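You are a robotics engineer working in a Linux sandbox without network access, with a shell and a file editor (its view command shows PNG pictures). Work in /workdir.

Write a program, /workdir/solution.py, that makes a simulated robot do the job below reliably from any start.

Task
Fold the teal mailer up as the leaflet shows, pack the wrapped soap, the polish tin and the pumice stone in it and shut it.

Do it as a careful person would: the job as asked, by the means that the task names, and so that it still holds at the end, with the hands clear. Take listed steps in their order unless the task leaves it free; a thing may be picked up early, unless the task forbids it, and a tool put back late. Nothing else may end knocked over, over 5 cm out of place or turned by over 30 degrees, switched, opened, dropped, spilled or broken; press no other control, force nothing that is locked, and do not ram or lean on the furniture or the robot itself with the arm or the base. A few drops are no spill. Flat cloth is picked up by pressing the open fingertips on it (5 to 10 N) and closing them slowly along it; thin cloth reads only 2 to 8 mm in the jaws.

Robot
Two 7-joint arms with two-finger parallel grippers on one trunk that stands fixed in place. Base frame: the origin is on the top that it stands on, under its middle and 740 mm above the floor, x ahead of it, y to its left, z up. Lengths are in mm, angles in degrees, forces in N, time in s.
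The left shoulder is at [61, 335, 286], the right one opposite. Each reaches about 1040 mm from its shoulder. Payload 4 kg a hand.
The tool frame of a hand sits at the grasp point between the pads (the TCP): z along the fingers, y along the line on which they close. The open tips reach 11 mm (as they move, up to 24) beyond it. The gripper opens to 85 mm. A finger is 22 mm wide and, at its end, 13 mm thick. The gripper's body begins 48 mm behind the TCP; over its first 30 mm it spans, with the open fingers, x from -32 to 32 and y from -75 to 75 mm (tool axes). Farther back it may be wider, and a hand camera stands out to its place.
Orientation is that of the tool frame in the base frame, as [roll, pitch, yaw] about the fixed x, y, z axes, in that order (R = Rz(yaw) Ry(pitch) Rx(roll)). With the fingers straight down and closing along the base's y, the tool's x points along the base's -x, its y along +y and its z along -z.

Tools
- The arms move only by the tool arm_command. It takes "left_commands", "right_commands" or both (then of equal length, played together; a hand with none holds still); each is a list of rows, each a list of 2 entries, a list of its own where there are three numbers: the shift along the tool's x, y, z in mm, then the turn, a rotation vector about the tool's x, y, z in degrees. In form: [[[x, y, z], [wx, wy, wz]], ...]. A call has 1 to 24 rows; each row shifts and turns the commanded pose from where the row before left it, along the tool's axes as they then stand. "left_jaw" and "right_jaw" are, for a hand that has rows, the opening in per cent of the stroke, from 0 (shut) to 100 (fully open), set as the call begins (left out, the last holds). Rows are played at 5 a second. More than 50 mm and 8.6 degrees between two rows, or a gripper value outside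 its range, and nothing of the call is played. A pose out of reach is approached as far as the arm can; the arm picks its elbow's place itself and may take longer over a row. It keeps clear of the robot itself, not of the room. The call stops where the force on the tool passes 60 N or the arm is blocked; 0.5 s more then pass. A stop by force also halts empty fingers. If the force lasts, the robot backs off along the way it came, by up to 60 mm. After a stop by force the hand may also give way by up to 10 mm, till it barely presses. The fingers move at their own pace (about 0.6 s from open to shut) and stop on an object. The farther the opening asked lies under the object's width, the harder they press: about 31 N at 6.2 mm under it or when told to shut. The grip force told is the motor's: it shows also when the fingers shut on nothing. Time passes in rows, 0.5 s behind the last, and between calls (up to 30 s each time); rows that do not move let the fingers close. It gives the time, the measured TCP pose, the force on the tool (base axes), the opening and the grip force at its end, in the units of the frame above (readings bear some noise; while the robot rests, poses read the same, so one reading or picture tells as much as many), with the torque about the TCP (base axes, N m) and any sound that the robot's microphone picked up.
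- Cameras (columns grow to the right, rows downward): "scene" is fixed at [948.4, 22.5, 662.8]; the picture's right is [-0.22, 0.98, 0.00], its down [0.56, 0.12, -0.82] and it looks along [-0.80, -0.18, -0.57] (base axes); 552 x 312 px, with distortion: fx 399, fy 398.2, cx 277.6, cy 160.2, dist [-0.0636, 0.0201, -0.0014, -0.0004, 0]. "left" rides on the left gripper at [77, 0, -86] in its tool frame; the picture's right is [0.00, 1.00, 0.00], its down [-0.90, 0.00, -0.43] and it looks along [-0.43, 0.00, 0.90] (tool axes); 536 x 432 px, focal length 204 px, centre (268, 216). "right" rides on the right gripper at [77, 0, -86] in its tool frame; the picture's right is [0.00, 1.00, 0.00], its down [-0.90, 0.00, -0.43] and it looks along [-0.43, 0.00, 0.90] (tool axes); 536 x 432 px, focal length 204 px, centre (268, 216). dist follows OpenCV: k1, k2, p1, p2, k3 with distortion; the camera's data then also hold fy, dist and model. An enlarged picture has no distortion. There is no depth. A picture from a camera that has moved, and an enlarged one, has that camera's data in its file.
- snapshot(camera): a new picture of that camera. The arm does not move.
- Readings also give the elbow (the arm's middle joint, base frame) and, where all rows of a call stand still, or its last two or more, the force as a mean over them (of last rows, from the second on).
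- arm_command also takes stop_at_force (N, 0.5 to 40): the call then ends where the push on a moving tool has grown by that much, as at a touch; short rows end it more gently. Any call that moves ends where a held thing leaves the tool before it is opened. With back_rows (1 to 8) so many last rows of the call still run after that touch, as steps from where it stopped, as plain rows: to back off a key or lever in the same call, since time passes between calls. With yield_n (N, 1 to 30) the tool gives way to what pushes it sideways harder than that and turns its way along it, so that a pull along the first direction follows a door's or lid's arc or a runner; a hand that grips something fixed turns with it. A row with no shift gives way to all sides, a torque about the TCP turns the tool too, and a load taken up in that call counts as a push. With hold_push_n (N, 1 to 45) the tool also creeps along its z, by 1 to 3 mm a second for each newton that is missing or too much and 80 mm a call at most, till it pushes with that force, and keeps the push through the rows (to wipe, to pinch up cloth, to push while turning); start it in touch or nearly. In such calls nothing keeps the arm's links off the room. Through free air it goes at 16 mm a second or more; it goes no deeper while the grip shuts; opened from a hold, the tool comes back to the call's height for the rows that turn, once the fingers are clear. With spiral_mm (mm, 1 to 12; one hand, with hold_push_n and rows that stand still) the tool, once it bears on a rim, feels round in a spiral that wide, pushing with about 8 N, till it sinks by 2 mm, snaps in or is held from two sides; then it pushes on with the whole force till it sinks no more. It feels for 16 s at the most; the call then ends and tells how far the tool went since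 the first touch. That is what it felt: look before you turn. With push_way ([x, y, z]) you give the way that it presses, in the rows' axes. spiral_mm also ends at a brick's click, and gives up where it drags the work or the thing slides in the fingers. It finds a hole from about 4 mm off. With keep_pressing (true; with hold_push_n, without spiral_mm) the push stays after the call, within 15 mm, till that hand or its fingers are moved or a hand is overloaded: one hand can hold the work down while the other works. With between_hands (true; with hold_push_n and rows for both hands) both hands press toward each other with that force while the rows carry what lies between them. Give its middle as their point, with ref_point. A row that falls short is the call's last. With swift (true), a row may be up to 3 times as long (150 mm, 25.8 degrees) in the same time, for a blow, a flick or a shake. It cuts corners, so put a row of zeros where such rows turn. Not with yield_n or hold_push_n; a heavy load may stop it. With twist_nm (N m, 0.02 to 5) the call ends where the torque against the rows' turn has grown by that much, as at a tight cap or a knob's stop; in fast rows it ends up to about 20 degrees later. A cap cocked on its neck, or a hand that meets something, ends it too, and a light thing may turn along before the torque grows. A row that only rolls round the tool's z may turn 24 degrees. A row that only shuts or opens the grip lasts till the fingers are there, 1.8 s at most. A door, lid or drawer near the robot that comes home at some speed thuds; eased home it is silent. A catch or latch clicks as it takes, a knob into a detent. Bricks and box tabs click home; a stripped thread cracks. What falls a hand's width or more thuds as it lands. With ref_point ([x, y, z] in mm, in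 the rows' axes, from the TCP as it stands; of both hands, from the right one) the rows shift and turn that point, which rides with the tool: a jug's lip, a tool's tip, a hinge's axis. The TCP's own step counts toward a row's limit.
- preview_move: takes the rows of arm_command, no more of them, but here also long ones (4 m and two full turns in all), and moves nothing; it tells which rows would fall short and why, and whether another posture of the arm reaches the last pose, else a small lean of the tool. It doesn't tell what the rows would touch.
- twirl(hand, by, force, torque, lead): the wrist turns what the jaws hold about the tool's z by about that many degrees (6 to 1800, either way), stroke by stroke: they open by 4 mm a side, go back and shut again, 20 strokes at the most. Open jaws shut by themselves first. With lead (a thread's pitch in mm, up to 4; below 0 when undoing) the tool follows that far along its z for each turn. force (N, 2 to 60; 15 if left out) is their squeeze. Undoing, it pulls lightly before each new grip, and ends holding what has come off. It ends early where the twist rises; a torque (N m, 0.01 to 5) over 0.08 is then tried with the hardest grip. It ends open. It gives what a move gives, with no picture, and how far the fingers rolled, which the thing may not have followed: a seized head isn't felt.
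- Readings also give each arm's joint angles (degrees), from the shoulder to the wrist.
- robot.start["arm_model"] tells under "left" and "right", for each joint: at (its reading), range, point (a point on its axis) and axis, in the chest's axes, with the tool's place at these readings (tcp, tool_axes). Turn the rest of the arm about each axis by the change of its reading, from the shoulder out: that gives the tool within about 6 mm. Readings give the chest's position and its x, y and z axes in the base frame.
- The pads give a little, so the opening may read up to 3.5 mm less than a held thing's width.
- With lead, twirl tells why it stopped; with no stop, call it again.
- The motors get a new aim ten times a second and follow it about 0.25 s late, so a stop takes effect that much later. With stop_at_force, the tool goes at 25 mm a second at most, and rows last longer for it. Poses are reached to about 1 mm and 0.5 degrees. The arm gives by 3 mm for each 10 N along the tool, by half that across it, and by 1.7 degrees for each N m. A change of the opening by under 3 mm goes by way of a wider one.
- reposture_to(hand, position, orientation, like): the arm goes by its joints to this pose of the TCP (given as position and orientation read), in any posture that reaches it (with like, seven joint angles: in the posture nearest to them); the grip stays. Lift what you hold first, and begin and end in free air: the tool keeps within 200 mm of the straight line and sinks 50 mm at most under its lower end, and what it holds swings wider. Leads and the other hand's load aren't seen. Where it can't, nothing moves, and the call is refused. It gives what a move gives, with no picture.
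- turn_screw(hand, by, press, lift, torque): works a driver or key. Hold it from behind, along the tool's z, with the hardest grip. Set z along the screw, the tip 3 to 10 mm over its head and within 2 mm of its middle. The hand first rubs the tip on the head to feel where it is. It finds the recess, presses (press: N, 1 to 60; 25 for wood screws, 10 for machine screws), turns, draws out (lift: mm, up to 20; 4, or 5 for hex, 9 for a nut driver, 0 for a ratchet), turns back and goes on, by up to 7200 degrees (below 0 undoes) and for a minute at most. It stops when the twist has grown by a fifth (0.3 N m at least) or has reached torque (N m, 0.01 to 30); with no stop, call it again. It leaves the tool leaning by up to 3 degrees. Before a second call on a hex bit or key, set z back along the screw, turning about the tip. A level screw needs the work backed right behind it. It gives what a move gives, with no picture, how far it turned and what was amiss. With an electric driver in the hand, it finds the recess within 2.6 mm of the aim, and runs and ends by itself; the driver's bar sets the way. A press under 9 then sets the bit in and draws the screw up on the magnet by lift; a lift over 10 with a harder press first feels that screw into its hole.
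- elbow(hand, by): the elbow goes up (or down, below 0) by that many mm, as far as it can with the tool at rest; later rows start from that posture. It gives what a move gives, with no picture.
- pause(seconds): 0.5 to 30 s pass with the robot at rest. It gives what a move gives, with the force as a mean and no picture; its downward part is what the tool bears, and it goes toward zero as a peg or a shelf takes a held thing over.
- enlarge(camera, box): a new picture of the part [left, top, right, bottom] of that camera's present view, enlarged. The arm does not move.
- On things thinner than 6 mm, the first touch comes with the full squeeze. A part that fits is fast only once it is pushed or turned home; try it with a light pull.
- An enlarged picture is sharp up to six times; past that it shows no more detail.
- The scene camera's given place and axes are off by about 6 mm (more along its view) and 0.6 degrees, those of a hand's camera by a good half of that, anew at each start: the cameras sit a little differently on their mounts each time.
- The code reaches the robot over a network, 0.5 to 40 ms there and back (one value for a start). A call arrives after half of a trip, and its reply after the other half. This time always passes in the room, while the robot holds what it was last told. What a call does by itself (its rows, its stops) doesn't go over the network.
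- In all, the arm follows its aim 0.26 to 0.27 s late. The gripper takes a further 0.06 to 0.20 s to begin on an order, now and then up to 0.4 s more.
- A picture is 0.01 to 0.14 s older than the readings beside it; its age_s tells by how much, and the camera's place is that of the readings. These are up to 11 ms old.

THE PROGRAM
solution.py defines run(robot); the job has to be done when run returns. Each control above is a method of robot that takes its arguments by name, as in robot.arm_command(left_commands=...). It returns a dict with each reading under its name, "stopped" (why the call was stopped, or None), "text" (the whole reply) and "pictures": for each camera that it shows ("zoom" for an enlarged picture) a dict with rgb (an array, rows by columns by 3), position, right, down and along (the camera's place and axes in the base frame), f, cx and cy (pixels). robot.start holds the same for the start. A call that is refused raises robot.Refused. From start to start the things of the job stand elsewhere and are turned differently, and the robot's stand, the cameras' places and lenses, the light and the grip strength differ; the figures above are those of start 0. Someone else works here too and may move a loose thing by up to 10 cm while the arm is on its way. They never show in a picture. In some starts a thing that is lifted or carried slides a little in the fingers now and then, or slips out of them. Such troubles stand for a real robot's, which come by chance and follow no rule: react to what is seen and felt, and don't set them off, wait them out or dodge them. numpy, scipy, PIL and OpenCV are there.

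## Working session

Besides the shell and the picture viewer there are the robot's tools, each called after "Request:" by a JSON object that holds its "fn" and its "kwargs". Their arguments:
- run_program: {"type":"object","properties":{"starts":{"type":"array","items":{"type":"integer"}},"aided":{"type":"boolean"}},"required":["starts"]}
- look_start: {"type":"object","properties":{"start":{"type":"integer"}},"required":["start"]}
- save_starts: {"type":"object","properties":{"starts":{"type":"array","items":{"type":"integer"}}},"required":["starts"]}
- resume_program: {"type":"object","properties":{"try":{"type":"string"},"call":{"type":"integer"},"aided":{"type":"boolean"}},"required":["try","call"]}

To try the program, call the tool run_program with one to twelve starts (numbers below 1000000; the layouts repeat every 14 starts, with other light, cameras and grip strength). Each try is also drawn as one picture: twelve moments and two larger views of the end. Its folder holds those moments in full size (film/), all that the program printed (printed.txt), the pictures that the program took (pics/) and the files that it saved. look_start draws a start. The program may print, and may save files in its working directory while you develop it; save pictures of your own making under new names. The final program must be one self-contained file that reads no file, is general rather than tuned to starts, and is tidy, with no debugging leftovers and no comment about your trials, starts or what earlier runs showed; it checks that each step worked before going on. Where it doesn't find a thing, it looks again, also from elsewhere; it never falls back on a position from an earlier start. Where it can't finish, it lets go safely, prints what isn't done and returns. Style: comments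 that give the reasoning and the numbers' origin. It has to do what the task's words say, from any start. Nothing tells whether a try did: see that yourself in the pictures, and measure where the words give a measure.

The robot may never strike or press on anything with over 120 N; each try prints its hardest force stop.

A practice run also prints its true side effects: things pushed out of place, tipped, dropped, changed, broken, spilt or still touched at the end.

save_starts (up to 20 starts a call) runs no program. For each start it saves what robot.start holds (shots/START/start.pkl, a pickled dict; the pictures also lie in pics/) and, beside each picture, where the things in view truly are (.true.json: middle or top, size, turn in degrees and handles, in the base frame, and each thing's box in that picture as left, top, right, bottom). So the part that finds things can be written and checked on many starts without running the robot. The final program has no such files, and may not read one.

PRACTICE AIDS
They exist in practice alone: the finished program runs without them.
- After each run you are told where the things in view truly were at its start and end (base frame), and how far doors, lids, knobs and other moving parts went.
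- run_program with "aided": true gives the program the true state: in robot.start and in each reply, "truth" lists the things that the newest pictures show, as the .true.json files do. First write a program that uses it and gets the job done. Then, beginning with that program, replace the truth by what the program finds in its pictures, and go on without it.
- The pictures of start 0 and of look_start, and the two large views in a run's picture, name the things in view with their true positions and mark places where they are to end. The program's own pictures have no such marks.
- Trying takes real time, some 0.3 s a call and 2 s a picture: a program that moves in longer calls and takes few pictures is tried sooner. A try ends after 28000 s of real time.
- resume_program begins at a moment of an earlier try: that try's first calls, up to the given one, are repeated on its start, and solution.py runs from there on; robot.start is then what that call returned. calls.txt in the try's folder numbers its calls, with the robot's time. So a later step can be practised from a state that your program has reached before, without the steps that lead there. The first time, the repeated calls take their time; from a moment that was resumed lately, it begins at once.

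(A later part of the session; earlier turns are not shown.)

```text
truly, at the start (base frame, mm): teal mailer middle [266.0, -64.0, 2.0], turned 79.0 degrees; wrapped soap middle [292.0, 239.0, 9.0], turned -12.0 degrees; teal mailer inside top [263.0, -63.0, 3.0], turned 79.0 degrees; polish tin middle [206.0, 323.0, 9.0], turned -16.0 degrees; pumice stone middle [157.0, 201.0, 9.0], turned 19.0 degrees; teal mailer right front ear middle [375.0, 42.0, 2.0], turned to -0.0 degrees (shut 90.0, open 0.0); teal mailer front wall middle [352.0, -81.0, 2.0], turned to -0.0 degrees (shut 90.0, open 0.0); teal mailer right outer wall middle [292.0, 67.0, 2.0], turned to 0.0 degrees (shut 90.0, open 0.0); teal mailer right wall top middle [299.0, 100.0, 2.0], turned to 0.0 degrees (shut 90.0, open 0.0); teal mailer right inner wall middle [306.0, 133.0, 2.0], turned to 0.0 degrees (shut 90.0, open 0.0); teal mailer right back ear middle [207.0, 75.0, 2.0], turned to 0.0 degrees (shut 90.0, open 0.0); teal mailer back wall middle [181.0, -47.0, 2.0], turned to -0.0 degrees (shut 90.0, open 0.0); teal mailer left front ear middle [326.0, -203.0, 2.0], turned to -0.0 degrees (shut 90.0, open 0.0); terminal cap middle [295.0, 395.0, 13.0], turned 90.0 degrees; terminal cap middle [295.0, 450.0, 13.0], turned 90.0 degrees; teal mailer left outer wall middle [240.0, -196.0, 2.0], turned to -0.0 degrees (shut 90.0, open 0.0)
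truly, at the end (base frame, mm): teal mailer middle [256.0, 25.0, 2.0], turned 108.0 degrees; polish tin middle [268.0, -27.0, 12.0], turned 98.0 degrees; heater flange middle [235.0, 645.0, 94.0], turned 90.0 degrees; teal mailer left wall top middle [286.0, -70.0, 63.0], turned to 82.4 degrees (shut 90.0, open 0.0); brass thumb nut middle [295.0, 515.0, 18.0], turned 90.0 degrees; teal mailer left lid wing middle [279.0, -61.0, 51.0], turned to 96.7 degrees (shut 90.0, open 0.0); teal mailer left outer wall middle [287.0, -74.0, 32.0], turned to 89.6 degrees (shut 90.0, open 0.0); teal mailer left inner wall middle [285.0, -67.0, 33.0], turned to 96.9 degrees (shut 90.0, open 0.0); anode seal middle [230.0, 515.0, 16.0], turned 90.0 degrees; terminal cap middle [295.0, 450.0, 13.0], turned 90.0 degrees; teal mailer tuck flap middle [302.0, 40.0, 57.0], turned to 91.1 degrees (shut 90.0, open 0.0); ball finial middle [298.0, -438.0, 17.0], turned 90.0 degrees; teal mailer lid middle [247.0, 22.0, 73.0], turned to 85.3 degrees (shut 90.0, open 0.0); teal mailer front wall middle [310.0, 42.0, 32.0], turned to 89.5 degrees (shut 90.0, open 0.0); tall peg middle [225.0, -438.0, 59.0], turned 90.0 degrees; heating element middle [155.0, 460.0, 68.0], turned 90.0 degrees
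truly, parts that move: teal mailer right front ear turns from 90 (shut) to 0 (open) degrees: -0 at the start, -57.7 to 165.1 on the way, 89.5 at the end; teal mailer front wall turns from 90 (shut) to 0 (open) degrees: -0 at the start, -0 to 154.7 on the way, 89.5 at the end; teal mailer right outer wall turns from 90 (shut) to 0 (open) degrees: 0 at the start, -0.6 to 90.5 on the way, 89.6 at the end; teal mailer right wall top turns from 90 (shut) to 0 (open) degrees: 0 at the start, -0.9 to 83.5 on the way, 80.1 at the end; teal mailer right inner wall turns from 90 (shut) to 0 (open) degrees: 0 at the start, 0 to 118.6 on the way, 99.1 at the end; teal mailer right back ear turns from 90 (shut) to 0 (open) degrees: 0 at the start, -22.3 to 166.5 on the way, 89.5 at the end; teal mailer back wall turns from 90 (shut) to 0 (open) degrees: -0 at the start, -0 to 153.3 on the way, 83.6 at the end; teal mailer left front ear turns from 90 (shut) to 0 (open) degrees: -0 at the start, -57.7 to 164.4 on the way, 89.8 at the end
Could not raise the back wall: it did not hold
Could not pack the pumice stone: stopped in row 8 (right hand): the held thing left the tool; the commanded pose is now the measured one
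Could not shut the lid: it did not hold

start 130: the program ran to its end; ended at 998 s after 758 calls; force stops 0; side effects: none; picture: runs/093_start130/film.png
truly, at the start (base frame, mm): teal mailer middle [242.0, -51.0, 2.0], turned 87.0 degrees; wrapped soap middle [254.0, 326.0, 9.0], turned -8.0 degrees; teal mailer inside top [238.0, -51.0, 3.0], turned 87.0 degrees; polish tin middle [112.0, 192.0, 9.0], turned 178.0 degrees; pumice stone middle [16.0, 200.0, 9.0], turned -90.0 degrees; teal mailer right front ear middle [334.0, 69.0, 2.0], turned to -0.0 degrees (shut 90.0, open 0.0); teal mailer front wall middle [329.0, -56.0, 2.0], turned to 0.0 degrees (shut 90.0, open 0.0); teal mailer right outer wall middle [249.0, 83.0, 2.0], turned to -0.0 degrees (shut 90.0, open 0.0); teal mailer right wall top middle [250.0, 116.0, 2.0], turned to 0.0 degrees (shut 90.0, open 0.0); teal mailer right inner wall middle [252.0, 150.0, 2.0], turned to 0.0 degrees (shut 90.0, open 0.0); terminal cap middle [345.0, 500.0, 13.0], turned 90.0 degrees; brass thumb nut middle [345.0, 565.0, 18.0], turned 90.0 degrees; terminal cap middle [345.0, 445.0, 13.0], turned 90.0 degrees; heating element middle [205.0, 510.0, 68.0], turned 90.0 degrees; heating element middle [205.0, 445.0, 68.0], turned 90.0 degrees; clamp bar middle [282.0, 473.0, 14.0], turned 90.0 degrees
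truly, at the end (base frame, mm): teal mailer middle [229.0, -25.0, 2.0], turned 59.0 degrees; wrapped soap middle [248.0, 26.0, 12.0], turned -29.0 degrees; teal mailer inside top [226.0, -23.0, 3.0], turned 59.0 degrees; polish tin middle [193.0, -60.0, 12.0], turned -177.0 degrees; pumice stone middle [226.0, -21.0, 12.0], turned 149.0 degrees; tall peg middle [275.0, -445.0, 59.0], turned 90.0 degrees; ball finial middle [348.0, -448.0, 17.0], turned 90.0 degrees; tall peg middle [275.0, -388.0, 59.0], turned 90.0 degrees; tall peg middle [210.0, -445.0, 59.0], turned 90.0 degrees; ball finial middle [348.0, -388.0, 17.0], turned 90.0 degrees; tall peg middle [210.0, -388.0, 59.0], turned 90.0 degrees; drainer frame middle [275.0, -650.0, 20.0], turned 90.0 degrees; teal mailer right wall top middle [280.0, 62.0, 63.0], turned to 76.8 degrees (shut 90.0, open 0.0); teal mailer right outer wall middle [282.0, 64.0, 32.0], turned to 89.7 degrees (shut 90.0, open 0.0); teal mailer right inner wall middle [278.0, 58.0, 34.0], turned to 102.4 degrees (shut 90.0, open 0.0); teal mailer right lid wing middle [270.0, 55.0, 38.0], turned to 96.3 degrees (shut 90.0, open 0.0)
truly, parts that move: teal mailer right front ear turns from 90 (shut) to 0 (open) degrees: -0 at the start, -49.7 to 162.1 on the way, 89.5 at the end; teal mailer front wall turns from 90 (shut) to 0 (open) degrees: 0 at the start, 0 to 152.4 on the way, 89.7 at the end; teal mailer right outer wall turns from 90 (shut) to 0 (open) degrees: -0 at the start, -0.1 to 90.5 on the way, 89.7 at the end; teal mailer right wall top turns from 90 (shut) to 0 (open) degrees: 0 at the start, -0.3 to 80 on the way, 76.8 at the end; teal mailer right inner wall turns from 90 (shut) to 0 (open) degrees: 0 at the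 start, 0 to 135.4 on the way, 102.4 at the end; teal mailer back wall turns from 90 (shut) to 0 (open) degrees: -0 at the start, -0.1 to 153.1 on the way, 86.8 at the end; teal mailer left front ear turns from 90 (shut) to 0 (open) degrees: -0 at the start, -49.7 to 166.1 on the way, 89.5 at the end; teal mailer left outer wall turns from 90 (shut) to 0 (open) degrees: -0 at the start, -0.1 to 90.5 on the way, 89.7 at the end

start 131: the program ran to its end; ended at 1158 s after 955 calls; force stops 0; side effects: none; picture: runs/093_start131/film.png
truly, at the start (base frame, mm): teal mailer middle [237.0, 22.0, 2.0], turned 84.0 degrees; wrapped soap middle [290.0, 308.0, 9.0], turned 90.0 degrees; teal mailer inside top [233.0, 23.0, 3.0], turned 84.0 degrees; polish tin middle [185.0, 332.0, 9.0], turned -50.0 degrees; pumice stone middle [4.0, 232.0, 9.0], turned -155.0 degrees; heating element middle [205.0, 510.0, 68.0], turned 90.0 degrees; brass thumb nut middle [345.0, 565.0, 18.0], turned 90.0 degrees; terminal cap middle [345.0, 500.0, 13.0], turned 90.0 degrees; heating element middle [205.0, 445.0, 68.0], turned 90.0 degrees; terminal cap middle [345.0, 445.0, 13.0], turned 90.0 degrees; clamp bar middle [282.0, 473.0, 14.0], turned 90.0 degrees; anode seal middle [280.0, 565.0, 16.0], turned 90.0 degrees; teal mailer front wall middle [323.0, 14.0, 2.0], turned to 0.0 degrees (shut 90.0, open 0.0); heater flange middle [285.0, 695.0, 94.0], turned 90.0 degrees; teal mailer right front ear middle [334.0, 138.0, 2.0], turned to -0.0 degrees (shut 90.0, open 0.0); teal mailer left front ear middle [310.0, -110.0, 2.0], turned to -0.0 degrees (shut 90.0, open 0.0)
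truly, at the end (base frame, mm): teal mailer middle [317.0, -24.0, 2.0], turned 88.0 degrees; wrapped soap middle [310.0, 29.0, 12.0], turned 0.0 degrees; teal mailer inside top [313.0, -24.0, 3.0], turned 88.0 degrees; polish tin middle [301.0, -73.0, 12.0], turned -16.0 degrees; pumice stone middle [307.0, -20.0, 12.0], turned -1.0 degrees; tall peg middle [275.0, -445.0, 59.0], turned 90.0 degrees; tall peg middle [275.0, -388.0, 59.0], turned 90.0 degrees; ball finial middle [348.0, -448.0, 17.0], turned 90.0 degrees; ball finial middle [348.0, -388.0, 17.0], turned 90.0 degrees; terminal cap middle [345.0, 445.0, 13.0], turned 90.0 degrees; tall peg middle [210.0, -445.0, 59.0], turned 90.0 degrees; tall peg middle [210.0, -388.0, 59.0], turned 90.0 degrees; terminal cap middle [345.0, 500.0, 13.0], turned 90.0 degrees; heating element middle [205.0, 445.0, 68.0], turned 90.0 degrees; clamp bar middle [282.0, 473.0, 14.0], turned 90.0 degrees; teal mailer right wall top middle [321.0, 76.0, 63.0], turned to 84.3 degrees (shut 90.0, open 0.0)
truly, parts that move: teal mailer front wall turns from 90 (shut) to 0 (open) degrees: 0 at the start, 0 to 147 on the way, 90.2 at the end; teal mailer right front ear turns from 90 (shut) to 0 (open) degrees: -0 at the start, -27.9 to 162.8 on the way, 89.5 at the end; teal mailer left front ear turns from 90 (shut) to 0 (open) degrees: -0 at the start, -27.9 to 164.9 on the way, 89.5 at the end; teal mailer back wall turns from 90 (shut) to 0 (open) degrees: -0 at the start, -0 to 146.7 on the way, 87.8 at the end; teal mailer right outer wall turns from 90 (shut) to 0 (open) degrees: -0 at the start, -0.1 to 90.5 on the way, 89.6 at the end; teal mailer left outer wall turns from 90 (shut) to 0 (open) degrees: -0 at the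 start, -0.3 to 90.4 on the way, 89.6 at the end; teal mailer right wall top turns from 90 (shut) to 0 (open) degrees: 0 at the start, -0.9 to 88.8 on the way, 84.3 at the end; teal mailer right back ear turns from 90 (shut) to 0 (open) degrees: 0 at the start, -24.8 to 163.9 on the way, 89.5 at the end
Could not roll the first side wall: the side wall's tabs did not catch
Could not roll the second side wall: the side wall's tabs did not catch
```

```bash
cd /workdir && ls runs/093_start129 runs/093_start129/film | head -30; ls runs/093_start129/pics | tail -20; cat s/steps.py | sed -n 330,589p
```

```text
runs/093_start129:
calls.txt
film
film.png
pics
printed.txt
solution.py

runs/093_start129/film:
00_0s.png
01_42s.png
02_74s.png
03_130s.png
04_230s.png
05_341s.png
06_478s.png
07_670s.png
08_831s.png
09_968s.png
10_1135s.png
11_1285s.png
946_right.json
946_right.png
947_zoom.json
947_zoom.png
960_left.json
960_left.png
961_zoom.json
961_zoom.png
972_right.json
972_right.png
973_zoom.json
973_zoom.png
981_right.json
981_right.png
982_zoom.json
982_zoom.png
991_right.json
991_right.png
992_zoom.json
992_zoom.png
                    continue
                if cost < np.inf and self.pick(name, hand, c.lean):
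                    break
        else:
            raise Failed(f"the {name} can't be taken")
        self.approach(hand, [self.M.pose(frame[0]) for frame in frames(c)])
        self.check_load(name)
        self.look(hand)
        above, lowered = frames(c, self.slid(name, self.views[0], c.lean) @ self.M.R @ V)
        self.follow(hand, [above], 20)
        height = self.set_down(name, hand, self.M.pose(lowered[0]), spare=24)
        self.follow(hand, [above], 20)
        self.inspect(name, hand, self.M.out(lowered[0][0]), height)

    def inspect(self, name, hand, near, height=0):
        self.look(hand)
        if not self.spot(name, self.views[:1], near, 30, height):
            self.seek(name)

    def stowed(self, name):
        """Whether a thing lies in the mailer, clear of where the lid's wings and tuck flap go down."""
        if name not in self.packed:
            return False
        points = self.packed[name].out(lifted(outline(name), 0))
        return abs(points[:, 0]).max() < 87 and points[:, 1].min() > -48

    def push_out(self, name, s):
        """One pad pushes a thing toward its side wall. The hand leans away from it, so the other finger clears the thing."""
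        width, lying = THINGS[name][1], self.packed[name]

        def frames(c):
            R = tool(c.camera, c.forward, -25 * s)
            first, last = ((pad_at((s * u, lying.c[1], 11 + 11 * abs(R[2, 0])), R, 58, -s * U), 58, {})
                           for u in (s * lying.c[0] - width / 2 - 4, 79 - width))
            return [moved(first, 85 * Z), first, last]

        hand, c = self.prepare(options(frames, lambda c: abs(c.forward) / 50, camera=(90, -90), forward=(0, 15, -15)), give=2)
        above, first, last = frames(c)
        self.approach(hand, [self.M.pose(frame[0]) for frame in frames(c)], 58)
        self.look(hand)
        self.follow(hand, [above, moved(first, 20 * Z)], 20)
        self.ease(hand, [first, last], 5)
        self.follow(hand, [moved(last, -15 * s * U), moved(above, 15 * Z)], 15)
        self.inspect(name, hand, self.M.out(s * (79 - width / 2) * U))

    def leaves_room(self, name, s):
        """False while a thing lies square on its own side and is still to be pushed out."""
        (length, width, _), lying = THINGS[name], self.packed.get(name)
        return bool(lying) and not (0 < s * lying.c[0] < 73 - width / 2 and (length == width or abs(cs(lying.yaw)) < 0.3))

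    def slope(self):
        return self.folds.get("back", 0) + self.folds.get("lid", 0)

    def fold_wing(self, s):
        """A wing is pinched and turned square to the lid; then one finger lays it against the lid."""
        name, slope = ("wing", s), self.slope()
        Q, t = placed(self.folds)[name]

        def on_lid(u, along, off, slope):
            return np.array([s * u, 62 + along * cs(slope) - off * sn(slope), 62 + along * sn(slope) + off * cs(slope)])

        def turned(c, angle):
            point = on_lid(92 + 38 * cs(angle), 68, 38 * sn(angle), 90 - c.lean)
            return tips_at(point, tool(90 - s * (90 + angle), -c.lean), 3), 3, {**lid_at(90 - c.lean), name: angle}

        def pushed(u, along, off, slope, lean, angle):
            return pad_at(on_lid(u, along, off + 11, slope), tool(-90, -lean), 40, s * U), 40, {**lid_at(slope), name: angle}

        def pushing(c):
            pushes = [pushed(90, 65, 24, 70, c.lean, 95), pushed(70, 58, 20, 66, 5, 135),
                      pushed(56, 50, 12, 60, 0, 160), pushed(49, 48, 4, 52, 0, 170)]
            return pushes + [moved(pushes[2], by) for by in ((5 * s, -20, 10), (40 * s, -45, 25), (55 * s, -45, 90))]

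        def turning(c):
            if flat:
                turns = [turned(c, angle) for angle in np.linspace(c.first, 98, 5)]
                return hooking(turns[0], Q @ (s * 116, 210.5, 0) + t) + turns
            around = pushed(130, 65, 24, slope, c.lean, self.folds[name])
            return [moved(around, 60 * Z), around]

        flat = self.folds.get(name, 0) < 45
        works = options(lambda c: turning(c) + pushing(c), lambda c: (22 - c.lean) / 50 + (c.first - 22) / 100,
                        lean=(8, 15, 22), first=(22, 36))
        hand, c = self.prepare(works, pinches(self.sides()))
        self.ease(hand, turning(c)[:3], 15)
        if flat:
            self.pinch_flap(hand, turning(c)[3])
            self.ease(hand, turning(c)[4:], 8, 7)
        self.ease(hand, pushing(c)[:4], 7, 5, jaws={hand: 40})
        self.rig.call("pause", seconds=1.5)
        self.follow(hand, pushing(c)[4:], 16)
        self.look(hand, states=[{name: angle, "lid": lid} for angle in range(96, -5, -16) for lid in (-22, -16, -28, -34)])

    def fold_tuck(self):
        """The tuck flap is pinched and turned forward, which lays the lid back."""
        edge = on_tuck(0, self.slope(), self.folds.get("tuck", 0), 54)

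        def held(c, slope, fold):
            R = tool(c.camera, slope + fold - 90, c.side)
            return tips_at(on_tuck(c.u, slope, fold, 24 + 11 * abs(sn(c.side))), R, 3), 3, {**lid_at(slope), "tuck": fold}

        def frames(c):
            turning = [held(c, *angles) for angles in ((66, 20), (50, 55), (38, 82), (28, 107), (60, 55))]
            return hooking(turning[0], edge) + turning + [moved(turning[-1], -70 * turning[-1][0][1][:, 2])]

        works = options(frames, lambda c: abs(c.side) / 50 + abs(c.u) / 200, u=(0, -30, 30), camera=(0, 180), side=(0, -15, 15))
        hand, c = self.prepare(works, pinches(self.sides()))
        self.ease(hand, frames(c)[:3], 15)
        self.pinch_flap(hand, frames(c)[3])
        self.ease(hand, frames(c)[4:7], 8, 5)
        self.rig.call("pause", seconds=2)
        self.follow(hand, frames(c)[7:8], 10, 5)
        self.rig.jaws(hand, 70, 2)
        self.follow(hand, frames(c)[8:], 20)
        self.look(hand, states=[{"tuck": angle, "lid": lid} for angle in range(53, -5, -13) for lid in (-22, -16, -28, -34)])

    def shut(self):
        """A finger swings the lid over by its tuck flap, keeps that bent till it is behind the front wall, and presses home."""
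        slope, fold = self.slope(), self.folds["tuck"]

        def rim(c):
            R = tool(90 - 90 * c.s, c.forward, c.s * 25)
            on = tips_at((c.s * 105.5, 0, 65) + 3 * R[:, 0], R, 0), 0, {}
            return [moved(on, 25 * Z), on]

        def swung(c, slope, fold, lean):
            point = on_tuck(c.u, slope, fold, 36, np.interp(slope + fold, (120, 200), (7, 1.5))) + Z * 11 * abs(sn(c.side))
            return pad_at(point, tool(c.camera, lean, c.side), 50, -V), 50, {"back": 88, "lid": slope - 88, "tuck": fold}

        def home(c, slope, lean):
            point = c.u, 63 + 70 * cs(slope) + 1.5 * sn(slope), 62 + 70 * sn(slope) - 1.5 * cs(slope) + 11 * abs(sn(c.side))
            return pad_at(point, tool(c.camera, lean, c.side), 62, V), 62, {"back": 90, "lid": slope - 90, "tuck": 95}

        def squaring(c):
            """The flap pushes the front wall out as it goes down. A finger, 16.5 mm thick at that height, pushes it back."""
            R, folds = tool(c.camera, 0, c.side), {"back": 90, "lid": 90, "tuck": 88}
            way = (-60, 95), (-90, 90), (-88, 46), (-72, 46), (-88, 46), (-88, 140)
            return [(tips_at((c.u, v, z), R, 0), 0, folds) for v, z in way]

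        def frames(c):
            if slope > 150:  # the flap is in already
                return [moved(home(c, slope, 8), 50 * Z)]
            behind = *moved(swung(c, slope, fold, 0), 22 * np.array([0, sn(slope + fold), -cs(slope + fold)]))[:2], {}
            swing = (62, 55, 0), (80, 72, 0), (95, 92, 0), (110, 106, 0), (130, 114, 3), (146, 118, 8), (156, 115, 16)
            return [moved(behind, 45 * Z), behind] + [swung(c, *a) for a in swing if a[0] > slope - 8]

        works = options(lambda c: frames(c) + squaring(c)[2:3], lambda c: abs(c.side) / 50 + abs(c.u) / 200,
                        u=(0, -30, 30), camera=(0, 180), side=(0, -15, 15))
        holds = options(rim, lambda c: c.forward / 100, lambda c: c, s=(1, -1), forward=(0, 15), thickness=[0])
        hand, c = self.prepare(works, holds, 30)
        self.ease(hand, frames(c), 7)
        self.ease(hand, [home(c, 165, 8), home(c, 173, 4), home(c, 178, 2)], 5, jaws={hand: 62})
        self.rig.bear(hand, 10)
        self.rig.shift(hand, 30 * Z, mm=15)
        self.follow(hand, squaring(c)[:3], 10, jaws={hand: 0})
        self.follow(hand, squaring(c)[3:4], 3, stop_at_force=6)
        self.follow(hand, squaring(c)[4:], 15)
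        self.let_go(other(hand))
        outcomes = (89, 92, 86), (88, 77, 95), (88, 89, 58), (86, 64, 60), (84, 40, 55), (84, 10, 55), (84, -20, 55)
        self.look(hand, states=[dict(zip(("back", "lid", "tuck"), outcome)) for outcome in outcomes])

    def stages(self):
        """The steps, each with its name, test and means. Within a stage an earlier step is done again if it comes undone."""
        def step(name, test, do, *arguments, passable=lambda: False):
            """After three tries, a result that is only `passable` will do."""
            this = SimpleNamespace(name=name, do=functools.partial(do, *arguments), tries=0)
            this.done = lambda: test() or this.tries >= 3 and passable()
            return this

        def at(name, least):
            return lambda: self.folds.get(name, 0) >= least

        def side(s, word):
            return [step(f"fold the {word} front ear", at(("front ear", s), 70), self.fold_ear, "front", s),
                    step(f"fold the {word} back ear", at(("back ear", s), 70), self.fold_ear, "back", s),
                    step(f"roll the {word} side wall", lambda: s in self.sides(), self.roll, s)]

        def packing(name, s):
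            inside = dict(passable=lambda: name in self.packed)
            pack = step(f"pack the {name}", lambda: self.stowed(name), self.lay_in, name, s, **inside)
            push = step(f"push the {name} aside", lambda: self.leaves_room(name, s), self.push_out, name, s, **inside)
            return [pack, push] if s else [pack]

        return [
            [step("find the mailer and the goods", lambda: self.bare is not None, self.survey)],
            [step("lift the front wall", at("front", 17), self.fold_front, 60),
             step("fold the front wall", at("front", 70), self.fold_front, 160)],
            [step("raise the back wall", at("back", 20), self.raise_back),
             step("fold the back wall", at("back", 72), self.fold_back)],
            side(1, "first"),
            side(-1, "second"),
            packing("wrapped soap", 1) + packing("polish tin", -1) + packing("pumice stone", 0),
            [step("fold the first wing", at(("wing", 1), 80), self.fold_wing, 1),
             step("fold the second wing", at(("wing", -1), 80), self.fold_wing, -1),
             step("fold the tuck flap", at("tuck", 35), self.fold_tuck),
             step("shut the lid", lambda: self.slope() > 172 and self.folds["tuck"] > 70, self.shut)],
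        ]

    def withdraw(self, hand):
        """Frees a hand from the card. It may be hooked under a flap, so it goes back the way it came before it rises."""
        rig = self.rig
        if self.grips[hand]:
            return self.let_go(hand)
        back = rig.trail[hand][::-1] * (hand != rig.loaded)
        if hand != rig.loaded and 1 < rig.width(hand) < 30:
            rig.jaws(hand, 44)
        if back and not rig.move({hand: back}, 10, 6, stop_at_force=18):
            rig.jaws(hand, 85)
        if rig.aim[hand][0][2] < 150:
            rig.shift(hand, -60 * unit(rig.aim[hand][1][:, 2] - Z), mm=10, stop_at_force=25)

    def recover(self):
        """After a failure: frees the hands, the holding one last, gets rid of a load, and sees how things stand."""
        for hand in sorted(HANDS, key=lambda hand: bool(self.grips[hand])):
            with contextlib.suppress(Failed):
                self.withdraw(hand)
            self.rig.trail[hand] = []
        with contextlib.suppress(Failed):
            if self.rig.loaded:
                self.unload()
            if self.M:
                self.reassess()

    def attempt(self, step):
        self.attempted, step.tries = None, step.tries + 1
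        try:
            step.do()
            if not step.done():
                raise Failed("it did not hold")
        except Failed as failure:
            print(f"Could not {step.name}: {failure}")
            self.tried.append(self.attempted)
            self.recover()

    def complete(self, stage):
        """Gives each step up to six tries, in another way if there is a good one."""
        self.tried, self.dead_ends = [], []
        while not all(step.done() for step in stage):
            step = next(step for step in stage if not step.done())
            if step.tries == 6:
                return False
            self.attempt(step)
        return True

    def stand_clear(self):
        for hand in HANDS:
            with contextlib.suppress(Failed):
                self.let_go(hand)
                if self.M:
                    self.make_way(hand, [(self.M.out(100 * Z), tool(0))], room=260)


def run(robot):
    job = Job(Rig(robot))
    stages = job.stages()
    for i, stage in enumerate(stages):
        if not job.complete(stage):
            print("Not done:", ", ".join(step.name for later in stages[i:] for step in later if not step.done()))
            break
    job.stand_clear()
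```

View /workdir/runs/093_start129/film.png

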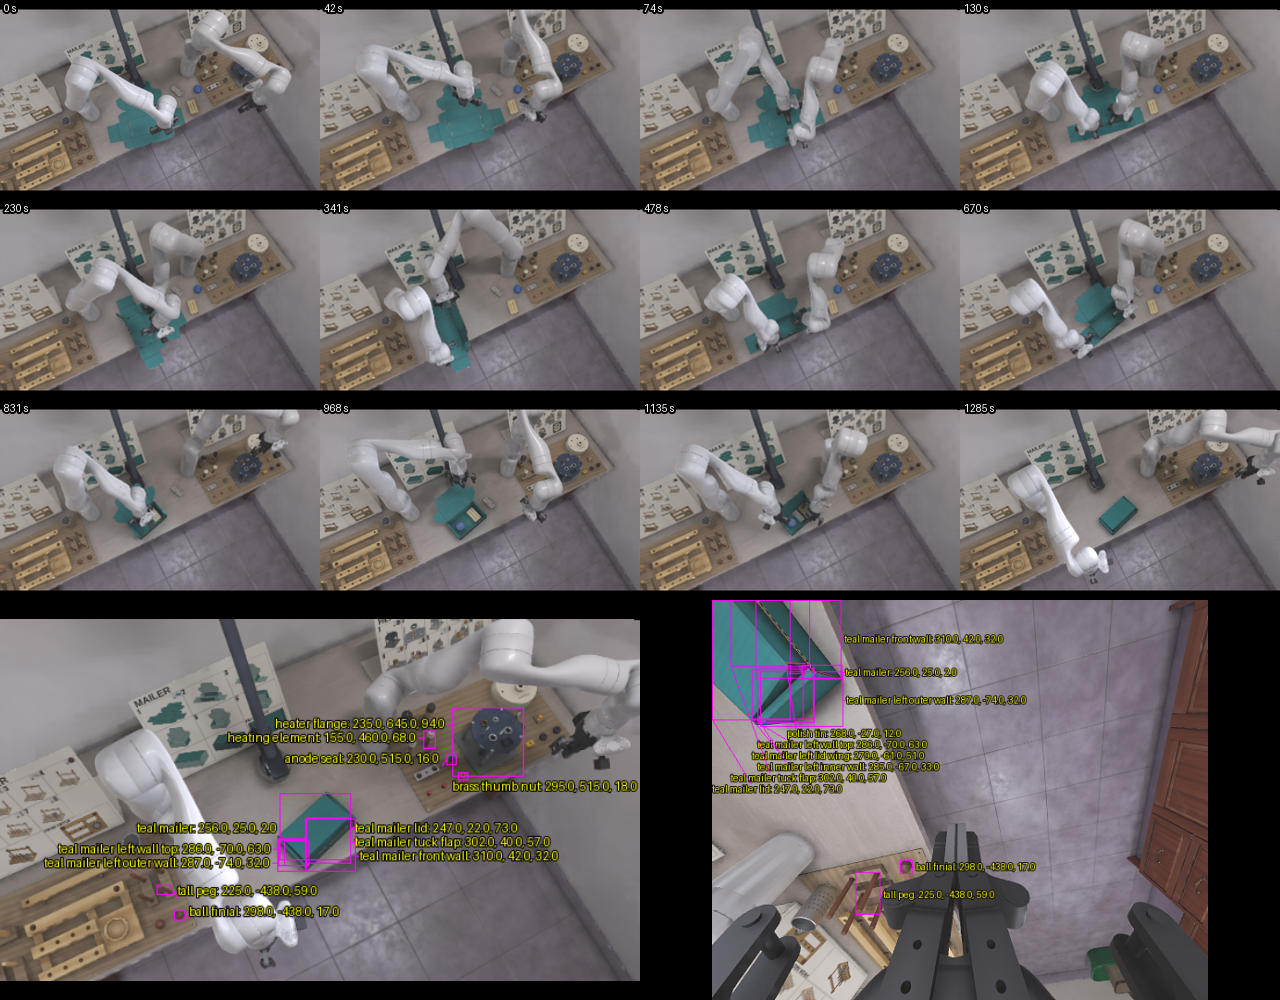

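View /workdir/runs/093_start128/film.png

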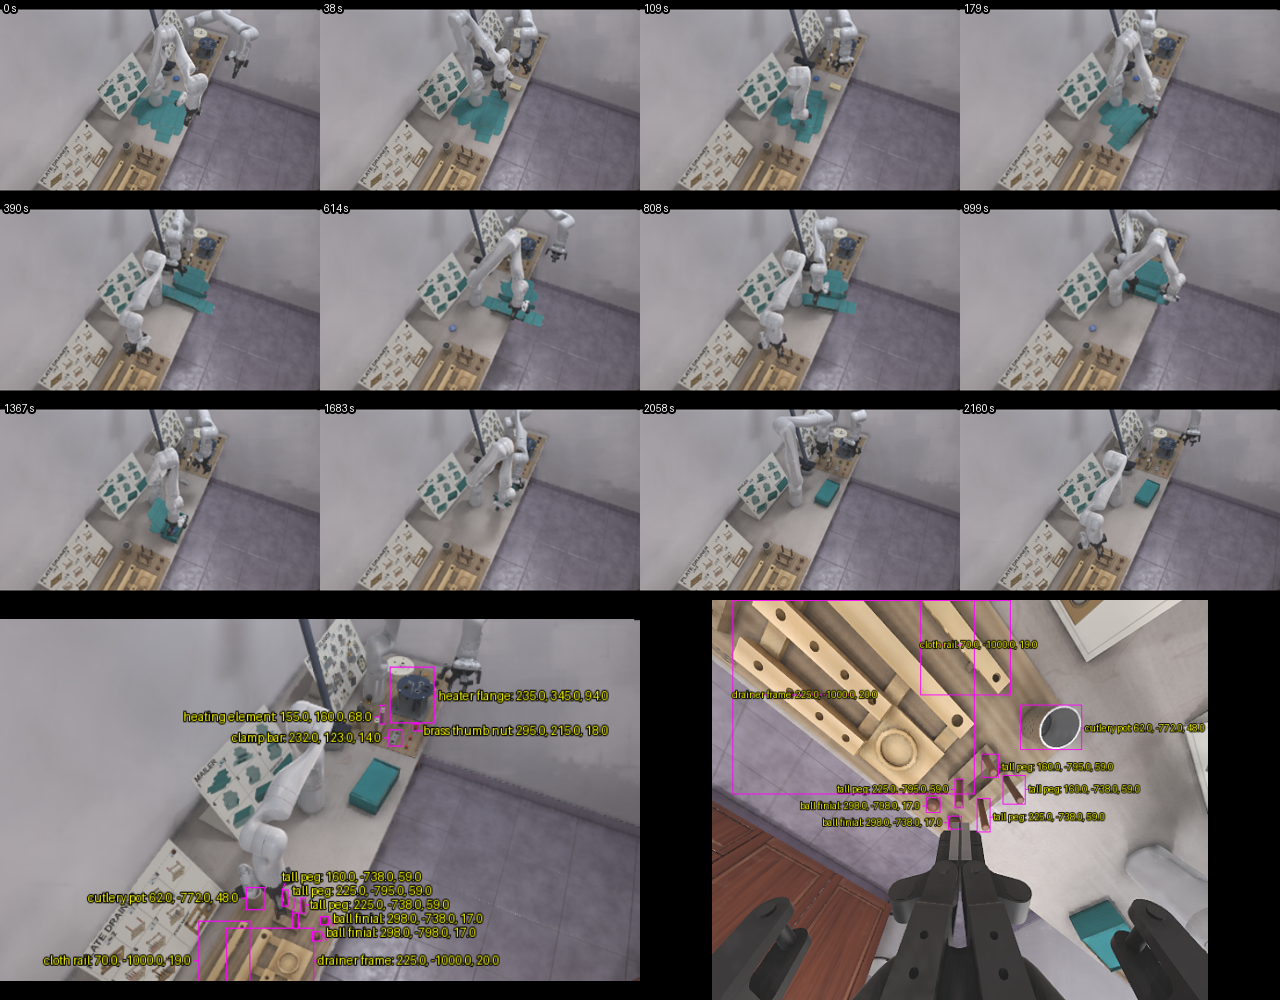

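```bash
cd /workdir && ls runs/093_start129/pics | grep png | tail -12 | tr '\n' ' '; ls runs/093_start128/pics | grep png | tail -48 | tr '\n' ' '; echo; tail -n 110 runs/093_start129/calls.txt | cut -c1-150 | awk 'NR>20' | head -100
```

```text
937_left.png 938_zoom.png 946_right.png 947_zoom.png 960_left.png 961_zoom.png 972_right.png 973_zoom.png 981_right.png 982_zoom.png 991_right.png 992_zoom.png 714_left.png 715_zoom.png 724_left.png 725_zoom.png 736_right.png 737_zoom.png 741_right.png 742_zoom.png 754_left.png 755_zoom.png 757_left.png 758_zoom.png 772_left.png 773_zoom.png 785_right.png 786_zoom.png 804_right.png 805_zoom.png 824_right.png 825_zoom.png 838_left.png 839_zoom.png 844_left.png 845_zoom.png 848_left.png 849_zoom.png 861_right.png 862_zoom.png 868_right.png 869_zoom.png 880_left.png 881_zoom.png 891_right.png 892_zoom.png 898_right.png 899_zoom.png 904_right.png 905_zoom.png 921_right.png 922_zoom.png 939_right.png 940_zoom.png 961_right.png 962_zoom.png 976_left.png 977_zoom.png 979_left.png 980_zoom.png 
960 1186.1 s elbow
961 1186.1 s snapshot
962 1186.2 s enlarge
963 1187.3 s arm_command
964 1188.5 s arm_command
965 1189.2 s arm_command
966 1190.0 s arm_command
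967 1190.7 s arm_command
968 1191.5 s arm_command
969 1191.5 s preview_move
970 1191.6 s preview_move
971 1196.1 s arm_command
972 1196.9 s elbow
973 1197.0 s snapshot
974 1197.0 s enlarge
975 1204.0 s arm_command
976 1209.3 s arm_command
977 1211.2 s arm_command
978 1212.0 s arm_command
979 1213.7 s arm_command
980 1216.7 s arm_command
981 1218.4 s arm_command
982 1220.8 s arm_command
983 1222.0 s arm_command
984 1222.0 s snapshot
985 1222.0 s enlarge
986 1223.1 s arm_command
987 1226.1 s arm_command
988 1227.0 s elbow
989 1227.0 s preview_move
990 1227.0 s preview_move
991 1228.6 s arm_command
992 1229.3 s arm_command
993 1230.2 s elbow
994 1231.5 s elbow
995 1231.6 s preview_move
996 1231.6 s preview_move
997 1234.6 s arm_command
998 1235.3 s arm_command
999 1235.4 s snapshot
1000 1235.5 s preview_move
1001 1235.5 s preview_move
1002 1238.0 s arm_command
1003 1238.8 s arm_command
1004 1239.7 s elbow
1005 1239.7 s snapshot
1006 1240.6 s elbow
1007 1240.6 s preview_move
1008 1240.7 s preview_move
1009 1243.2 s arm_command
1010 1244.0 s arm_command
1011 1245.7 s elbow
1012 1245.7 s snapshot
1013 1246.6 s elbow
1014 1246.7 s preview_move
1015 1246.7 s preview_move
1016 1249.8 s arm_command
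1017 1251.3 s arm_command
1018 1252.2 s elbow
1019 1253.1 s elbow
1020 1253.1 s preview_move
1021 1253.2 s preview_move
1022 1255.7 s arm_command
1023 1256.4 s arm_command
1024 1257.3 s elbow
1025 1257.3 s snapshot
1026 1258.4 s elbow
1027 1258.4 s preview_move
1028 1258.5 s preview_move
1029 1261.2 s arm_command
1030 1262.6 s elbow
1031 1262.6 s snapshot
1032 1264.1 s elbow
1033 1264.2 s preview_move
1034 1264.2 s preview_move
1035 1267.5 s arm_command
1036 1269.2 s elbow
1037 1269.3 s snapshot
1038 1269.4 s snapshot
1039 1273.7 s elbow
1040 1273.8 s preview_move
1041 1273.8 s preview_move
1042 1277.4 s arm_command
1043 1279.0 s arm_command
1044 1280.0 s elbow
1045 1280.1 s preview_move
1046 1280.1 s preview_move
1047 1282.8 s arm_command
1048 1283.7 s arm_command
1049 1284.5 s elbow
```

```bash
cd /workdir && cat s/watch.py && cat dev/fin.py && sed -n 1,140p s/eyes.py
```

```text
# ------------------------------------------------------------------ looking
class Watch(Space):
    """Keeps what is known of the mailer and the goods up to date."""

    def __init__(self, rig):
        super().__init__(rig)
        self.mounts, self.tints, self.views = {camera: np.zeros(6) for camera in (*HANDS, "scene")}, {}, []
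        self.scene, self.near, self.locked = self.view("scene", rig.robot.start["pictures"]["scene"]), None, set()

    def view(self, camera, picture):
        return View(camera, picture, self.mounts[camera], self.rig.parts(camera))

    def snap(self, camera):
        return self.view(camera, self.rig.robot.snapshot(camera=camera)["pictures"][camera])

    def zoom(self, point, mm):
        """The scene camera's picture of so many mm round a point."""
        shape = np.array(self.scene.teal.shape[::-1])
        half = np.minimum(shape / 2, shape / shape[1] * mm * self.scene.f[0] / max(1, self.scene.depth(point)))
        middle = np.clip(self.scene.project(point), half, shape - half)
        box = np.concatenate([middle - half, middle + half]).astype(int).tolist()
        return self.view("scene", self.rig.robot.enlarge(camera="scene", box=box)["pictures"]["zoom"])

    def peer(self, hand, target, turn, height):
        """A picture of a point, from as near as the hand gets to that side of it (0 is the far one)."""
        azimuth = bearing(target - self.rig.shoulder[hand]) + turn
        ideal = Frame(*(target + heading(azimuth) * (height - 130) / 2)[:2], azimuth)
        places = ideal.row + table(range(-300, 301, 30), range(-300, 301, 30), (-20, 0, 20))
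        costs = ideal.off(places) / 200
        best = Frame(*places[(costs + self.rate(Option([((Z * height, tool(0)), 85, {})]), places)[HANDS.index(hand)]).argmin()])
        self.make_way(other(hand), [best.pose((Z * height, tool(0)))])
        self.go_to_best(hand, places, height, costs)
        return self.snap(hand)

    def round_trip(self, target, height):
        """Pictures of a point from three sides by each hand, and from the scene camera."""
        views = []
        for hand, turn in itertools.product(HANDS, (80, 0, -80)):
            with contextlib.suppress(Failed):
                views.append(self.peer(hand, target, turn * (1 if hand == "left" else -1), height + abs(turn) * 0.7))
        return views + [self.snap("scene")]

    def survey(self):
        """Finds the blank, calibrates the cameras on it, and charts the bench and the goods."""
        def most_teal():
            teal = ndimage.uniform_filter(blend(self.views, [view.teal for view in self.views], BENCH, 0)[0], 260 // BENCH.step)
            teal[BENCH.xy[..., 0] < 60] = 0  # the leaflet, which is teal too, stands behind the mast
            return lifted(BENCH.xy.reshape(-1, 2)[teal.argmax()] if teal.max() > 0.1 else (300, 0), 0)

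        self.views += [self.snap(camera) for camera in self.mounts]
        self.mark("room", 980 - size(BENCH.xy - most_teal()[:2]))  # the bench ends at a wall, a good metre from the blank
        self.rig.unwind()
        self.views += self.round_trip(most_teal(), 205)
        # The cameras' tolerances are the robot's data: along the view they are worse.
        tolerances = np.array([6, 6, 10, 0.6, 0.6, 0.6])
        mounts = [(mount, tolerances * (1 if camera == "scene" else 0.6)) for camera, mount in self.mounts.items()]
        guess = search(self.views[-7:], most_teal(), {}, 130, range(0, 360, 10))
        M, _, share = fit(self.views[-7:], guess, {}, 12, mounts=mounts)
        if share < 0.75:
            self.views = []
            raise Failed("the flat blank was not found")
        self.M = M
        self.tints = {camera: bench_tint([view for view in self.views if view.camera == camera], M) for camera in self.mounts}
        self.normal, self.edge, bare, taken = bench_layout(self.views, self.tints, M)
        # The goods lie within reach of the blank. The leaflets stand in a row, 482 mm from the edge.
        self.near = (size(BENCH.xy - M.c[:2]) < 560) & (self.depth(BENCH.xy) > 15) & (self.depth(BENCH.xy) < 465)
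        for name in THINGS:
            frame, score = find(self.views, [likeness(view, name, self.tints) for view in self.views], name, BENCH, self.near)
            if score < SURE:
                raise Failed(f"the {name} was not found")
            self.note(name, frame)
            its = footprint(name, frame.inv(lifted(BENCH.xy, 0))) < 24
            taken, bare = taken & ~its, bare | its
        # A neighbour's board reaches to the back of the bench, also where the arms hide it.
        along = ((BENCH.xy @ np.cross(Z, self.normal)[:2] + 1200) / 6).astype(int)
        taken = ndimage.binary_opening(taken) & (self.depth(BENCH.xy) < 450)
        taken |= (np.bincount(along.ravel(), taken.ravel()) > 20)[along] & (self.depth(BENCH.xy) > 0)
        for name in ("boards", "rods"):
            self.mark(name, ndimage.distance_transform_edt(~taken) * BENCH.step - 2)
        self.mark("leaflets", 482 - self.depth(BENCH.xy))
        self.bare = bare & ~taken

    def look(self, *hands, states=({},)):
        """Fits the mailer to new pictures. `states` are the folds that it may have by now, the expected ones first."""
        self.views = [self.snap(hand) for hand in hands] + [self.zoom(self.M.out((0, 40, 30)), 250)]
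        self.rig.trail.update({hand: [self.rig.aim[hand]] for hand in hands})
        expected = {**self.folds, **states[0]}

        def fitted(M, doubt):
            folds = likeliest(self.views, M, expected, states)
            return fit(self.views, M, folds, doubt, {name: 4 for name in folds if name not in self.locked})

        (M, folds, share), loose = fitted(self.M, 4), not any(self.grips.values())
        if share < 0.8 and loose:  # A true fit has about 0.9. The mailer may have been moved, by up to 100 mm.
            elsewhere = fitted(search(self.views, self.M.c, expected, 132, self.M.yaw + np.arange(-40, 41, 8)), 8)
            M, folds, share = elsewhere if elsewhere[2] > share + 0.1 else (M, folds, share)
        if self.M.off(M.row)[0] > 8:  # the folds were judged from the wrong place
            M, folds, share = fitted(M, 3)
        if share < (0.58 if loose else 0.42):
            raise Failed("the mailer is not to be made out")
        self.M, self.folds = M, folds

    def reassess(self):
        """After a failure the mailer may lie elsewhere, and any flap may stand at any angle. Looks from all round."""
        views, folds, angles = self.round_trip(self.M.out((0, 40, 0)), 260), self.folds, range(-35, 106, 7)
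        changes = [[{"back": a, "lid": b} for a in ((84, 89) if "back" in self.locked else angles[5:]) for b in angles],
                   [{"front": a} for a in angles[5:]], [{"tuck": a} for a in angles]]
        for s in (1, -1):
            changes.append([{("outer", s): a, ("top", s): b, ("inner", s): b} for a in angles[5:-2] for b in angles[5:-2:2]])
            changes += [[{(flap, s): a} for a in angles] for flap in ("wing", "back ear", "front ear")]
        guess = search(views, self.M.c, folds, 132, self.M.yaw + np.arange(-40, 41, 8))
        M = min((fit(views, frame, folds, 8)[0] for frame in (self.M, guess)), key=lambda frame: mismatch(views, frame, folds))
        for count in (2, len(changes)):  # the large panels first
            for states in changes[:count]:
                if set(states[0]) - self.locked:
                    folds = likeliest(views, M, folds, [{}, *states], 1)
            M, folds, share = fit(views, M, folds, 6, {name: 5 for name in folds if name not in self.locked})
        if share > 0.48:
            self.views, self.M, self.folds = views, M, folds
# offline tools for runs of the final build (pics only)
import sys,glob,json,os; A=sys.argv[1:]; __name__='x'; exec(open('/workdir/dev/lk.py').read())
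SH={'left':np.array([61,335,286.]),'right':np.array([61,-335,286.])}
def mkview(f,mounts,width=85):
    cam=f.split('_')[-1][:-5]; cam='scene' if cam=='zoom' else cam
    p=json.load(open(f)); p['rgb']=cv2.imread(f[:-4]+'png')[...,::-1]
    parts=[tube(Z*0,Z*55,52),tube(np.array([-25,0,55]),np.array([-115,0,700]),30)]+[tube(s*(1,1,0),s,52) for s in SH.values()]
    if cam!='scene':
        r,dn,al=(np.array(p[k]) for k in('right','down','along')); R=np.column_stack([-.9*dn-.43*al,r,-.43*dn+.9*al]); q=np.array(p['position'])-R@(77,0,-86)
        parts+=list(points_on(hull(width)[:-5])@R.T+q)
    return View(cam,p,mounts[cam],parts)
def calibrate(d):
    c=d+'/cal.pkl'
    if os.path.exists(c): return pickle.load(open(c,'rb'))
    mounts={k:np.zeros(6) for k in('left','right','scene')}; views=[]
    for f in sorted(glob.glob(d+'/pics/*.json')):
        if 'true' in f or os.path.basename(f).startswith('000'): continue
        views.append(mkview(f,mounts))
        if sum(v.camera=='scene' for v in views)==2: break
    teal=ndimage.uniform_filter(blend(views,[v.teal for v in views],BENCH,0)[0],260//BENCH.step); teal[BENCH.xy[...,0]<60]=0
    guess=search(views[-7:],lifted(BENCH.xy.reshape(-1,2)[teal.argmax()],0),{},130,range(0,360,10))
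    tol=np.array([6,6,10,.6,.6,.6]); M,_,share=fit(views[-7:],guess,{},12,mounts=[(m,tol*(1 if k=='scene' else .6)) for k,m in mounts.items()])
    tints={k:bench_tint([v for v in views if v.camera==k],M) for k in mounts}
    normal,edge,bare,taken=bench_layout(views,tints,M)
    out=dict(mounts=mounts,tints=tints,M=M.row[0],normal=normal,edge=edge,bare=bare,taken=taken,share=share); pickle.dump(out,open(c,'wb')); return out
def pic(d,n,cal,width=85): return mkview([f for f in glob.glob(f'{d}/pics/{n:03d}_*.json') if 'true' not in f][0],cal['mounts'],width)
BOX={'front':90,'back':84,'lid':-25}
for s in(1,-1): BOX.update({('outer',s):90,('top',s):81,('inner',s):99,('front ear',s):90,('back ear',s):90})
LOCKED=set(BOX)-{'lid'}


# ------------------------------------------------------------------- seeing
class Chart:
    """A grid on the bench."""

    def __init__(self, centre, half, step):
        self.step, self.corner = step, np.array(centre[:2], float) - half
        self.shape = tuple((np.full(2, 2) * half / step + 1).astype(int))
        self.xy = np.stack(np.indices(self.shape), -1) * step + self.corner

    def read(self, values, points):
        i = np.clip(((points[..., :2] - self.corner) / self.step + 0.5).astype(int), 0, np.array(self.shape) - 1)
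        return values[i[..., 0], i[..., 1]]


BENCH = Chart((250, 0), (500, 850), 4)  # all that the hands reach


def paint(mask, outlines):
    for corners in outlines:
        if len(corners) > 2:
            cv2.fillConvexPoly(mask, cv2.convexHull(np.clip(8 * corners, -1e5, 1e5).astype(np.int32)), 1, shift=3)
    return mask


def sample(image, pixels):
    """Values at rows of pixels; 0 outside the picture."""
    return cv2.remap(image, np.float32(pixels), None, cv2.INTER_LINEAR) if len(pixels) else np.zeros(pixels.shape[:-1])


class View:
    """A picture. `mount` is how its camera sits other than told: three shifts (mm) and three turns (degrees)."""

    def __init__(self, camera, picture, mount, robot_parts):
        self.camera, self.mount = camera, mount
        self.position = np.array(picture["position"], float)
        self.axes = np.array([picture["right"], picture["down"], picture["along"]], float)
        self.f = np.array([picture["f"], picture.get("fy") or picture["f"]])
        self.centre = np.array([picture["cx"], picture["cy"]])
        self.rgb = np.array(picture["rgb"], np.float32)
        if picture.get("dist") is not None:
            lens = np.array([[self.f[0], 0, self.centre[0]], [0, self.f[1], self.centre[1]], [0, 0, 1]])
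            self.rgb = cv2.undistort(self.rgb, lens, np.array(picture["dist"], float))
        r, g, b = np.moveaxis(cv2.GaussianBlur(self.rgb, (0, 0), 0.7), -1, 0)
        # (g - r) / (g + r) is 0.2 and more on the card, also in shade, and below 0.05 on bench, floor and robot.
        self.green = g - r
        self.teal = (g - r > 0.1 * (g + r) + 2) & (abs(b - g) < 0.17 * g + 3)
        self.tint = np.dstack([np.log((r + 8) / (g + 8)), np.log((b + 8) / (g + 8))])
        robot = paint(np.zeros(g.shape, np.uint8), [self.project(p[self.depth(p) > 15]) for p in robot_parts])
        self.open = np.float32(cv2.dilate(robot, np.ones((9, 9), np.uint8)) == 0)
        self.open[[0, -1]] = self.open[:, [0, -1]] = 0
        self.vote = np.where(self.teal, 1, -self.open)

    def depth(self, points):
        return (points - self.position) @ self.axes[2]

    def project(self, points):
        d = ((points - self.position) @ self.axes.T - self.mount[:3]) @ Rotation.from_rotvec(self.mount[3:], True).as_matrix()
        return d[..., :2] / np.maximum(d[..., 2:], 1) * self.f + self.centre

    def shadow(self, corners):
        """Which pixels the panels cover."""
        outlines = np.split(self.project(np.vstack(corners)), np.cumsum([len(c) for c in corners]))
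        return paint(np.zeros(self.teal.shape, np.uint8), outlines)

    def edges(self, rim, corners, reach):
        """Looks for the card's outline up to `reach` mm beside where the model has it.

        Gives the rim points that should show, on which face of the card, the way out in the picture, the
        size of a pixel in mm, and the pixels where the outline is (nan where none was found)."""
        pixels, depth, covered = self.project(rim), self.depth(rim[:, 0]), np.float32(self.shadow(corners))
        out = (pixels[:, 2] - pixels[:, 0])[:, ::-1] * (1, -1)
        out /= size(out)[:, None] + 1e-9
        ahead, behind = (sample(covered, pixels[:, :1] + way * out[:, None]) for way in (4, -4))
        out *= np.where(ahead < behind, 1, -1)
        thick, points = ((pixels[:, 1] - pixels[:, 0]) * out).sum(1), np.arange(len(rim))
        probes = pixels[points, 1 * (thick > 0), None] + np.array([[-3], [2.5], [6]]) * out[:, None]
        index = np.flatnonzero((abs(sample(covered, probes) - (1, 0, 0)).sum(1) < 0.2)
                               & (sample(self.open, probes)[:, 1] > 0.9) & (depth > 40))
        # From near by, the cut edge shows its bare flutes, and the teal ends at the face that is turned to the camera.
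        face = 1 * (np.where(abs(thick) > 2.5, ((rim[:, 1] - rim[:, 0]) * (self.position - rim[:, 0])).sum(1), thick) > 0)
        at, out, pixel = pixels[points, face][index], out[index], depth[index] / self.f[0]
        steps = np.arange(-45, 45.1, 0.5)
        line = at[:, None] + steps[:, None] * out[:, None]
        drop = -ndimage.gaussian_filter1d(sample(self.green, line), 2, axis=1, order=1)
        teal, other_stuff = sample(self.vote, line) > 0, sample(self.vote, line) < 0
        away = abs(steps) / np.maximum(2.5, reach / pixel)[:, None]
        score = drop * np.roll(teal, 6, 1) * np.roll(other_stuff, -6, 1) * np.maximum(0, 1 - away ** 2) ** 0.2
        peak = drop * (abs(steps - steps[score.argmax(1), None]) < 1.1)
        peak = np.maximum(0, peak - 0.8 * peak.max(1, keepdims=True)) + 1e-9
        found = at + out * (peak @ steps / peak.sum(1))[:, None]
        found[score.max(1) < 1] = np.nan
        return index, face[index], out, pixel, found


def shape_of(M, folds):
    """The card's rim points (lower face, upper face, a step along the rim) and its panels' corners, in the base frame."""
    return M.out(np.vstack(folded(RIMS, folds))), [M.out(corners) for corners in folded(CORNERS, folds)]


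def search(views, centre, folds, far, turns):
    """The card's place within `far` mm: for each turn where it would lie on most teal, and of these the best match."""
    points, chart = card(folds)[::11], Chart(centre, far, 12)
    found = []
    for yaw in turns:
        spots = points @ rot(Z, yaw).T + lifted(chart.xy.reshape(-1, 1, 2), 0)
        score = sum(sample(view.vote, view.project(spots)).mean(1) for view in views)
        found.append(Frame(*chart.xy.reshape(-1, 2)[score.argmax()], yaw))
    return min(found, key=lambda M: mismatch(views, M, folds))


def fit(views, M, folds, doubt, loose=None, mounts=()):
    """Draws the model's outline onto the outline in the pictures.

    `doubt` (mm) and `loose` (degrees for each fold) say how far it may be off; `mounts` are cameras
    to calibrate, each with its tolerances. Gives place, folds and the share of the outline that fits."""
    loose = loose or {}
    first = np.concatenate([[*M.c[:2], M.yaw], [folds.get(name, 0) for name in loose], *[m for m, _ in mounts]])
    sigma = np.concatenate([[doubt, doubt, doubt / 2], list(loose.values()), *[s for _, s in mounts]])

    def take(x):
        for i, (mount, _) in enumerate(mounts):
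            mount[:] = x[3 + len(loose) + 6 * i:][:6]
        return Frame(*x[:3]), {**folds, **dict(zip(loose, x[3:]))}

    def misses(rim, matches):
        return np.concatenate([((view.project(rim[i, face]) - found) * out).sum(1) * pixel
                               for view, (i, face, out, pixel, found) in zip(views, matches)])

    x = first.copy()
    for reach in np.geomspace(max(3 * doubt, 1.5 * max([0, *loose.values()]), 6), 3, 7):
        rim, corners = shape_of(*take(x))
        matches = [view.edges(rim, corners, reach) for view in views]
        miss = misses(rim, matches)
        slopes = np.column_stack([misses(shape_of(*take(x + 0.05 * d))[0], matches) - miss for d in np.eye(len(x))]) / 0.05
        good = np.isfinite(miss)
        # Neighbouring rim points err together, so that each counts like one of 3 mm or 2 pixels.
        noise = np.hypot(3, 2 * np.concatenate([m[3] for m in matches]))[good]
        step = np.zeros(len(x))
```

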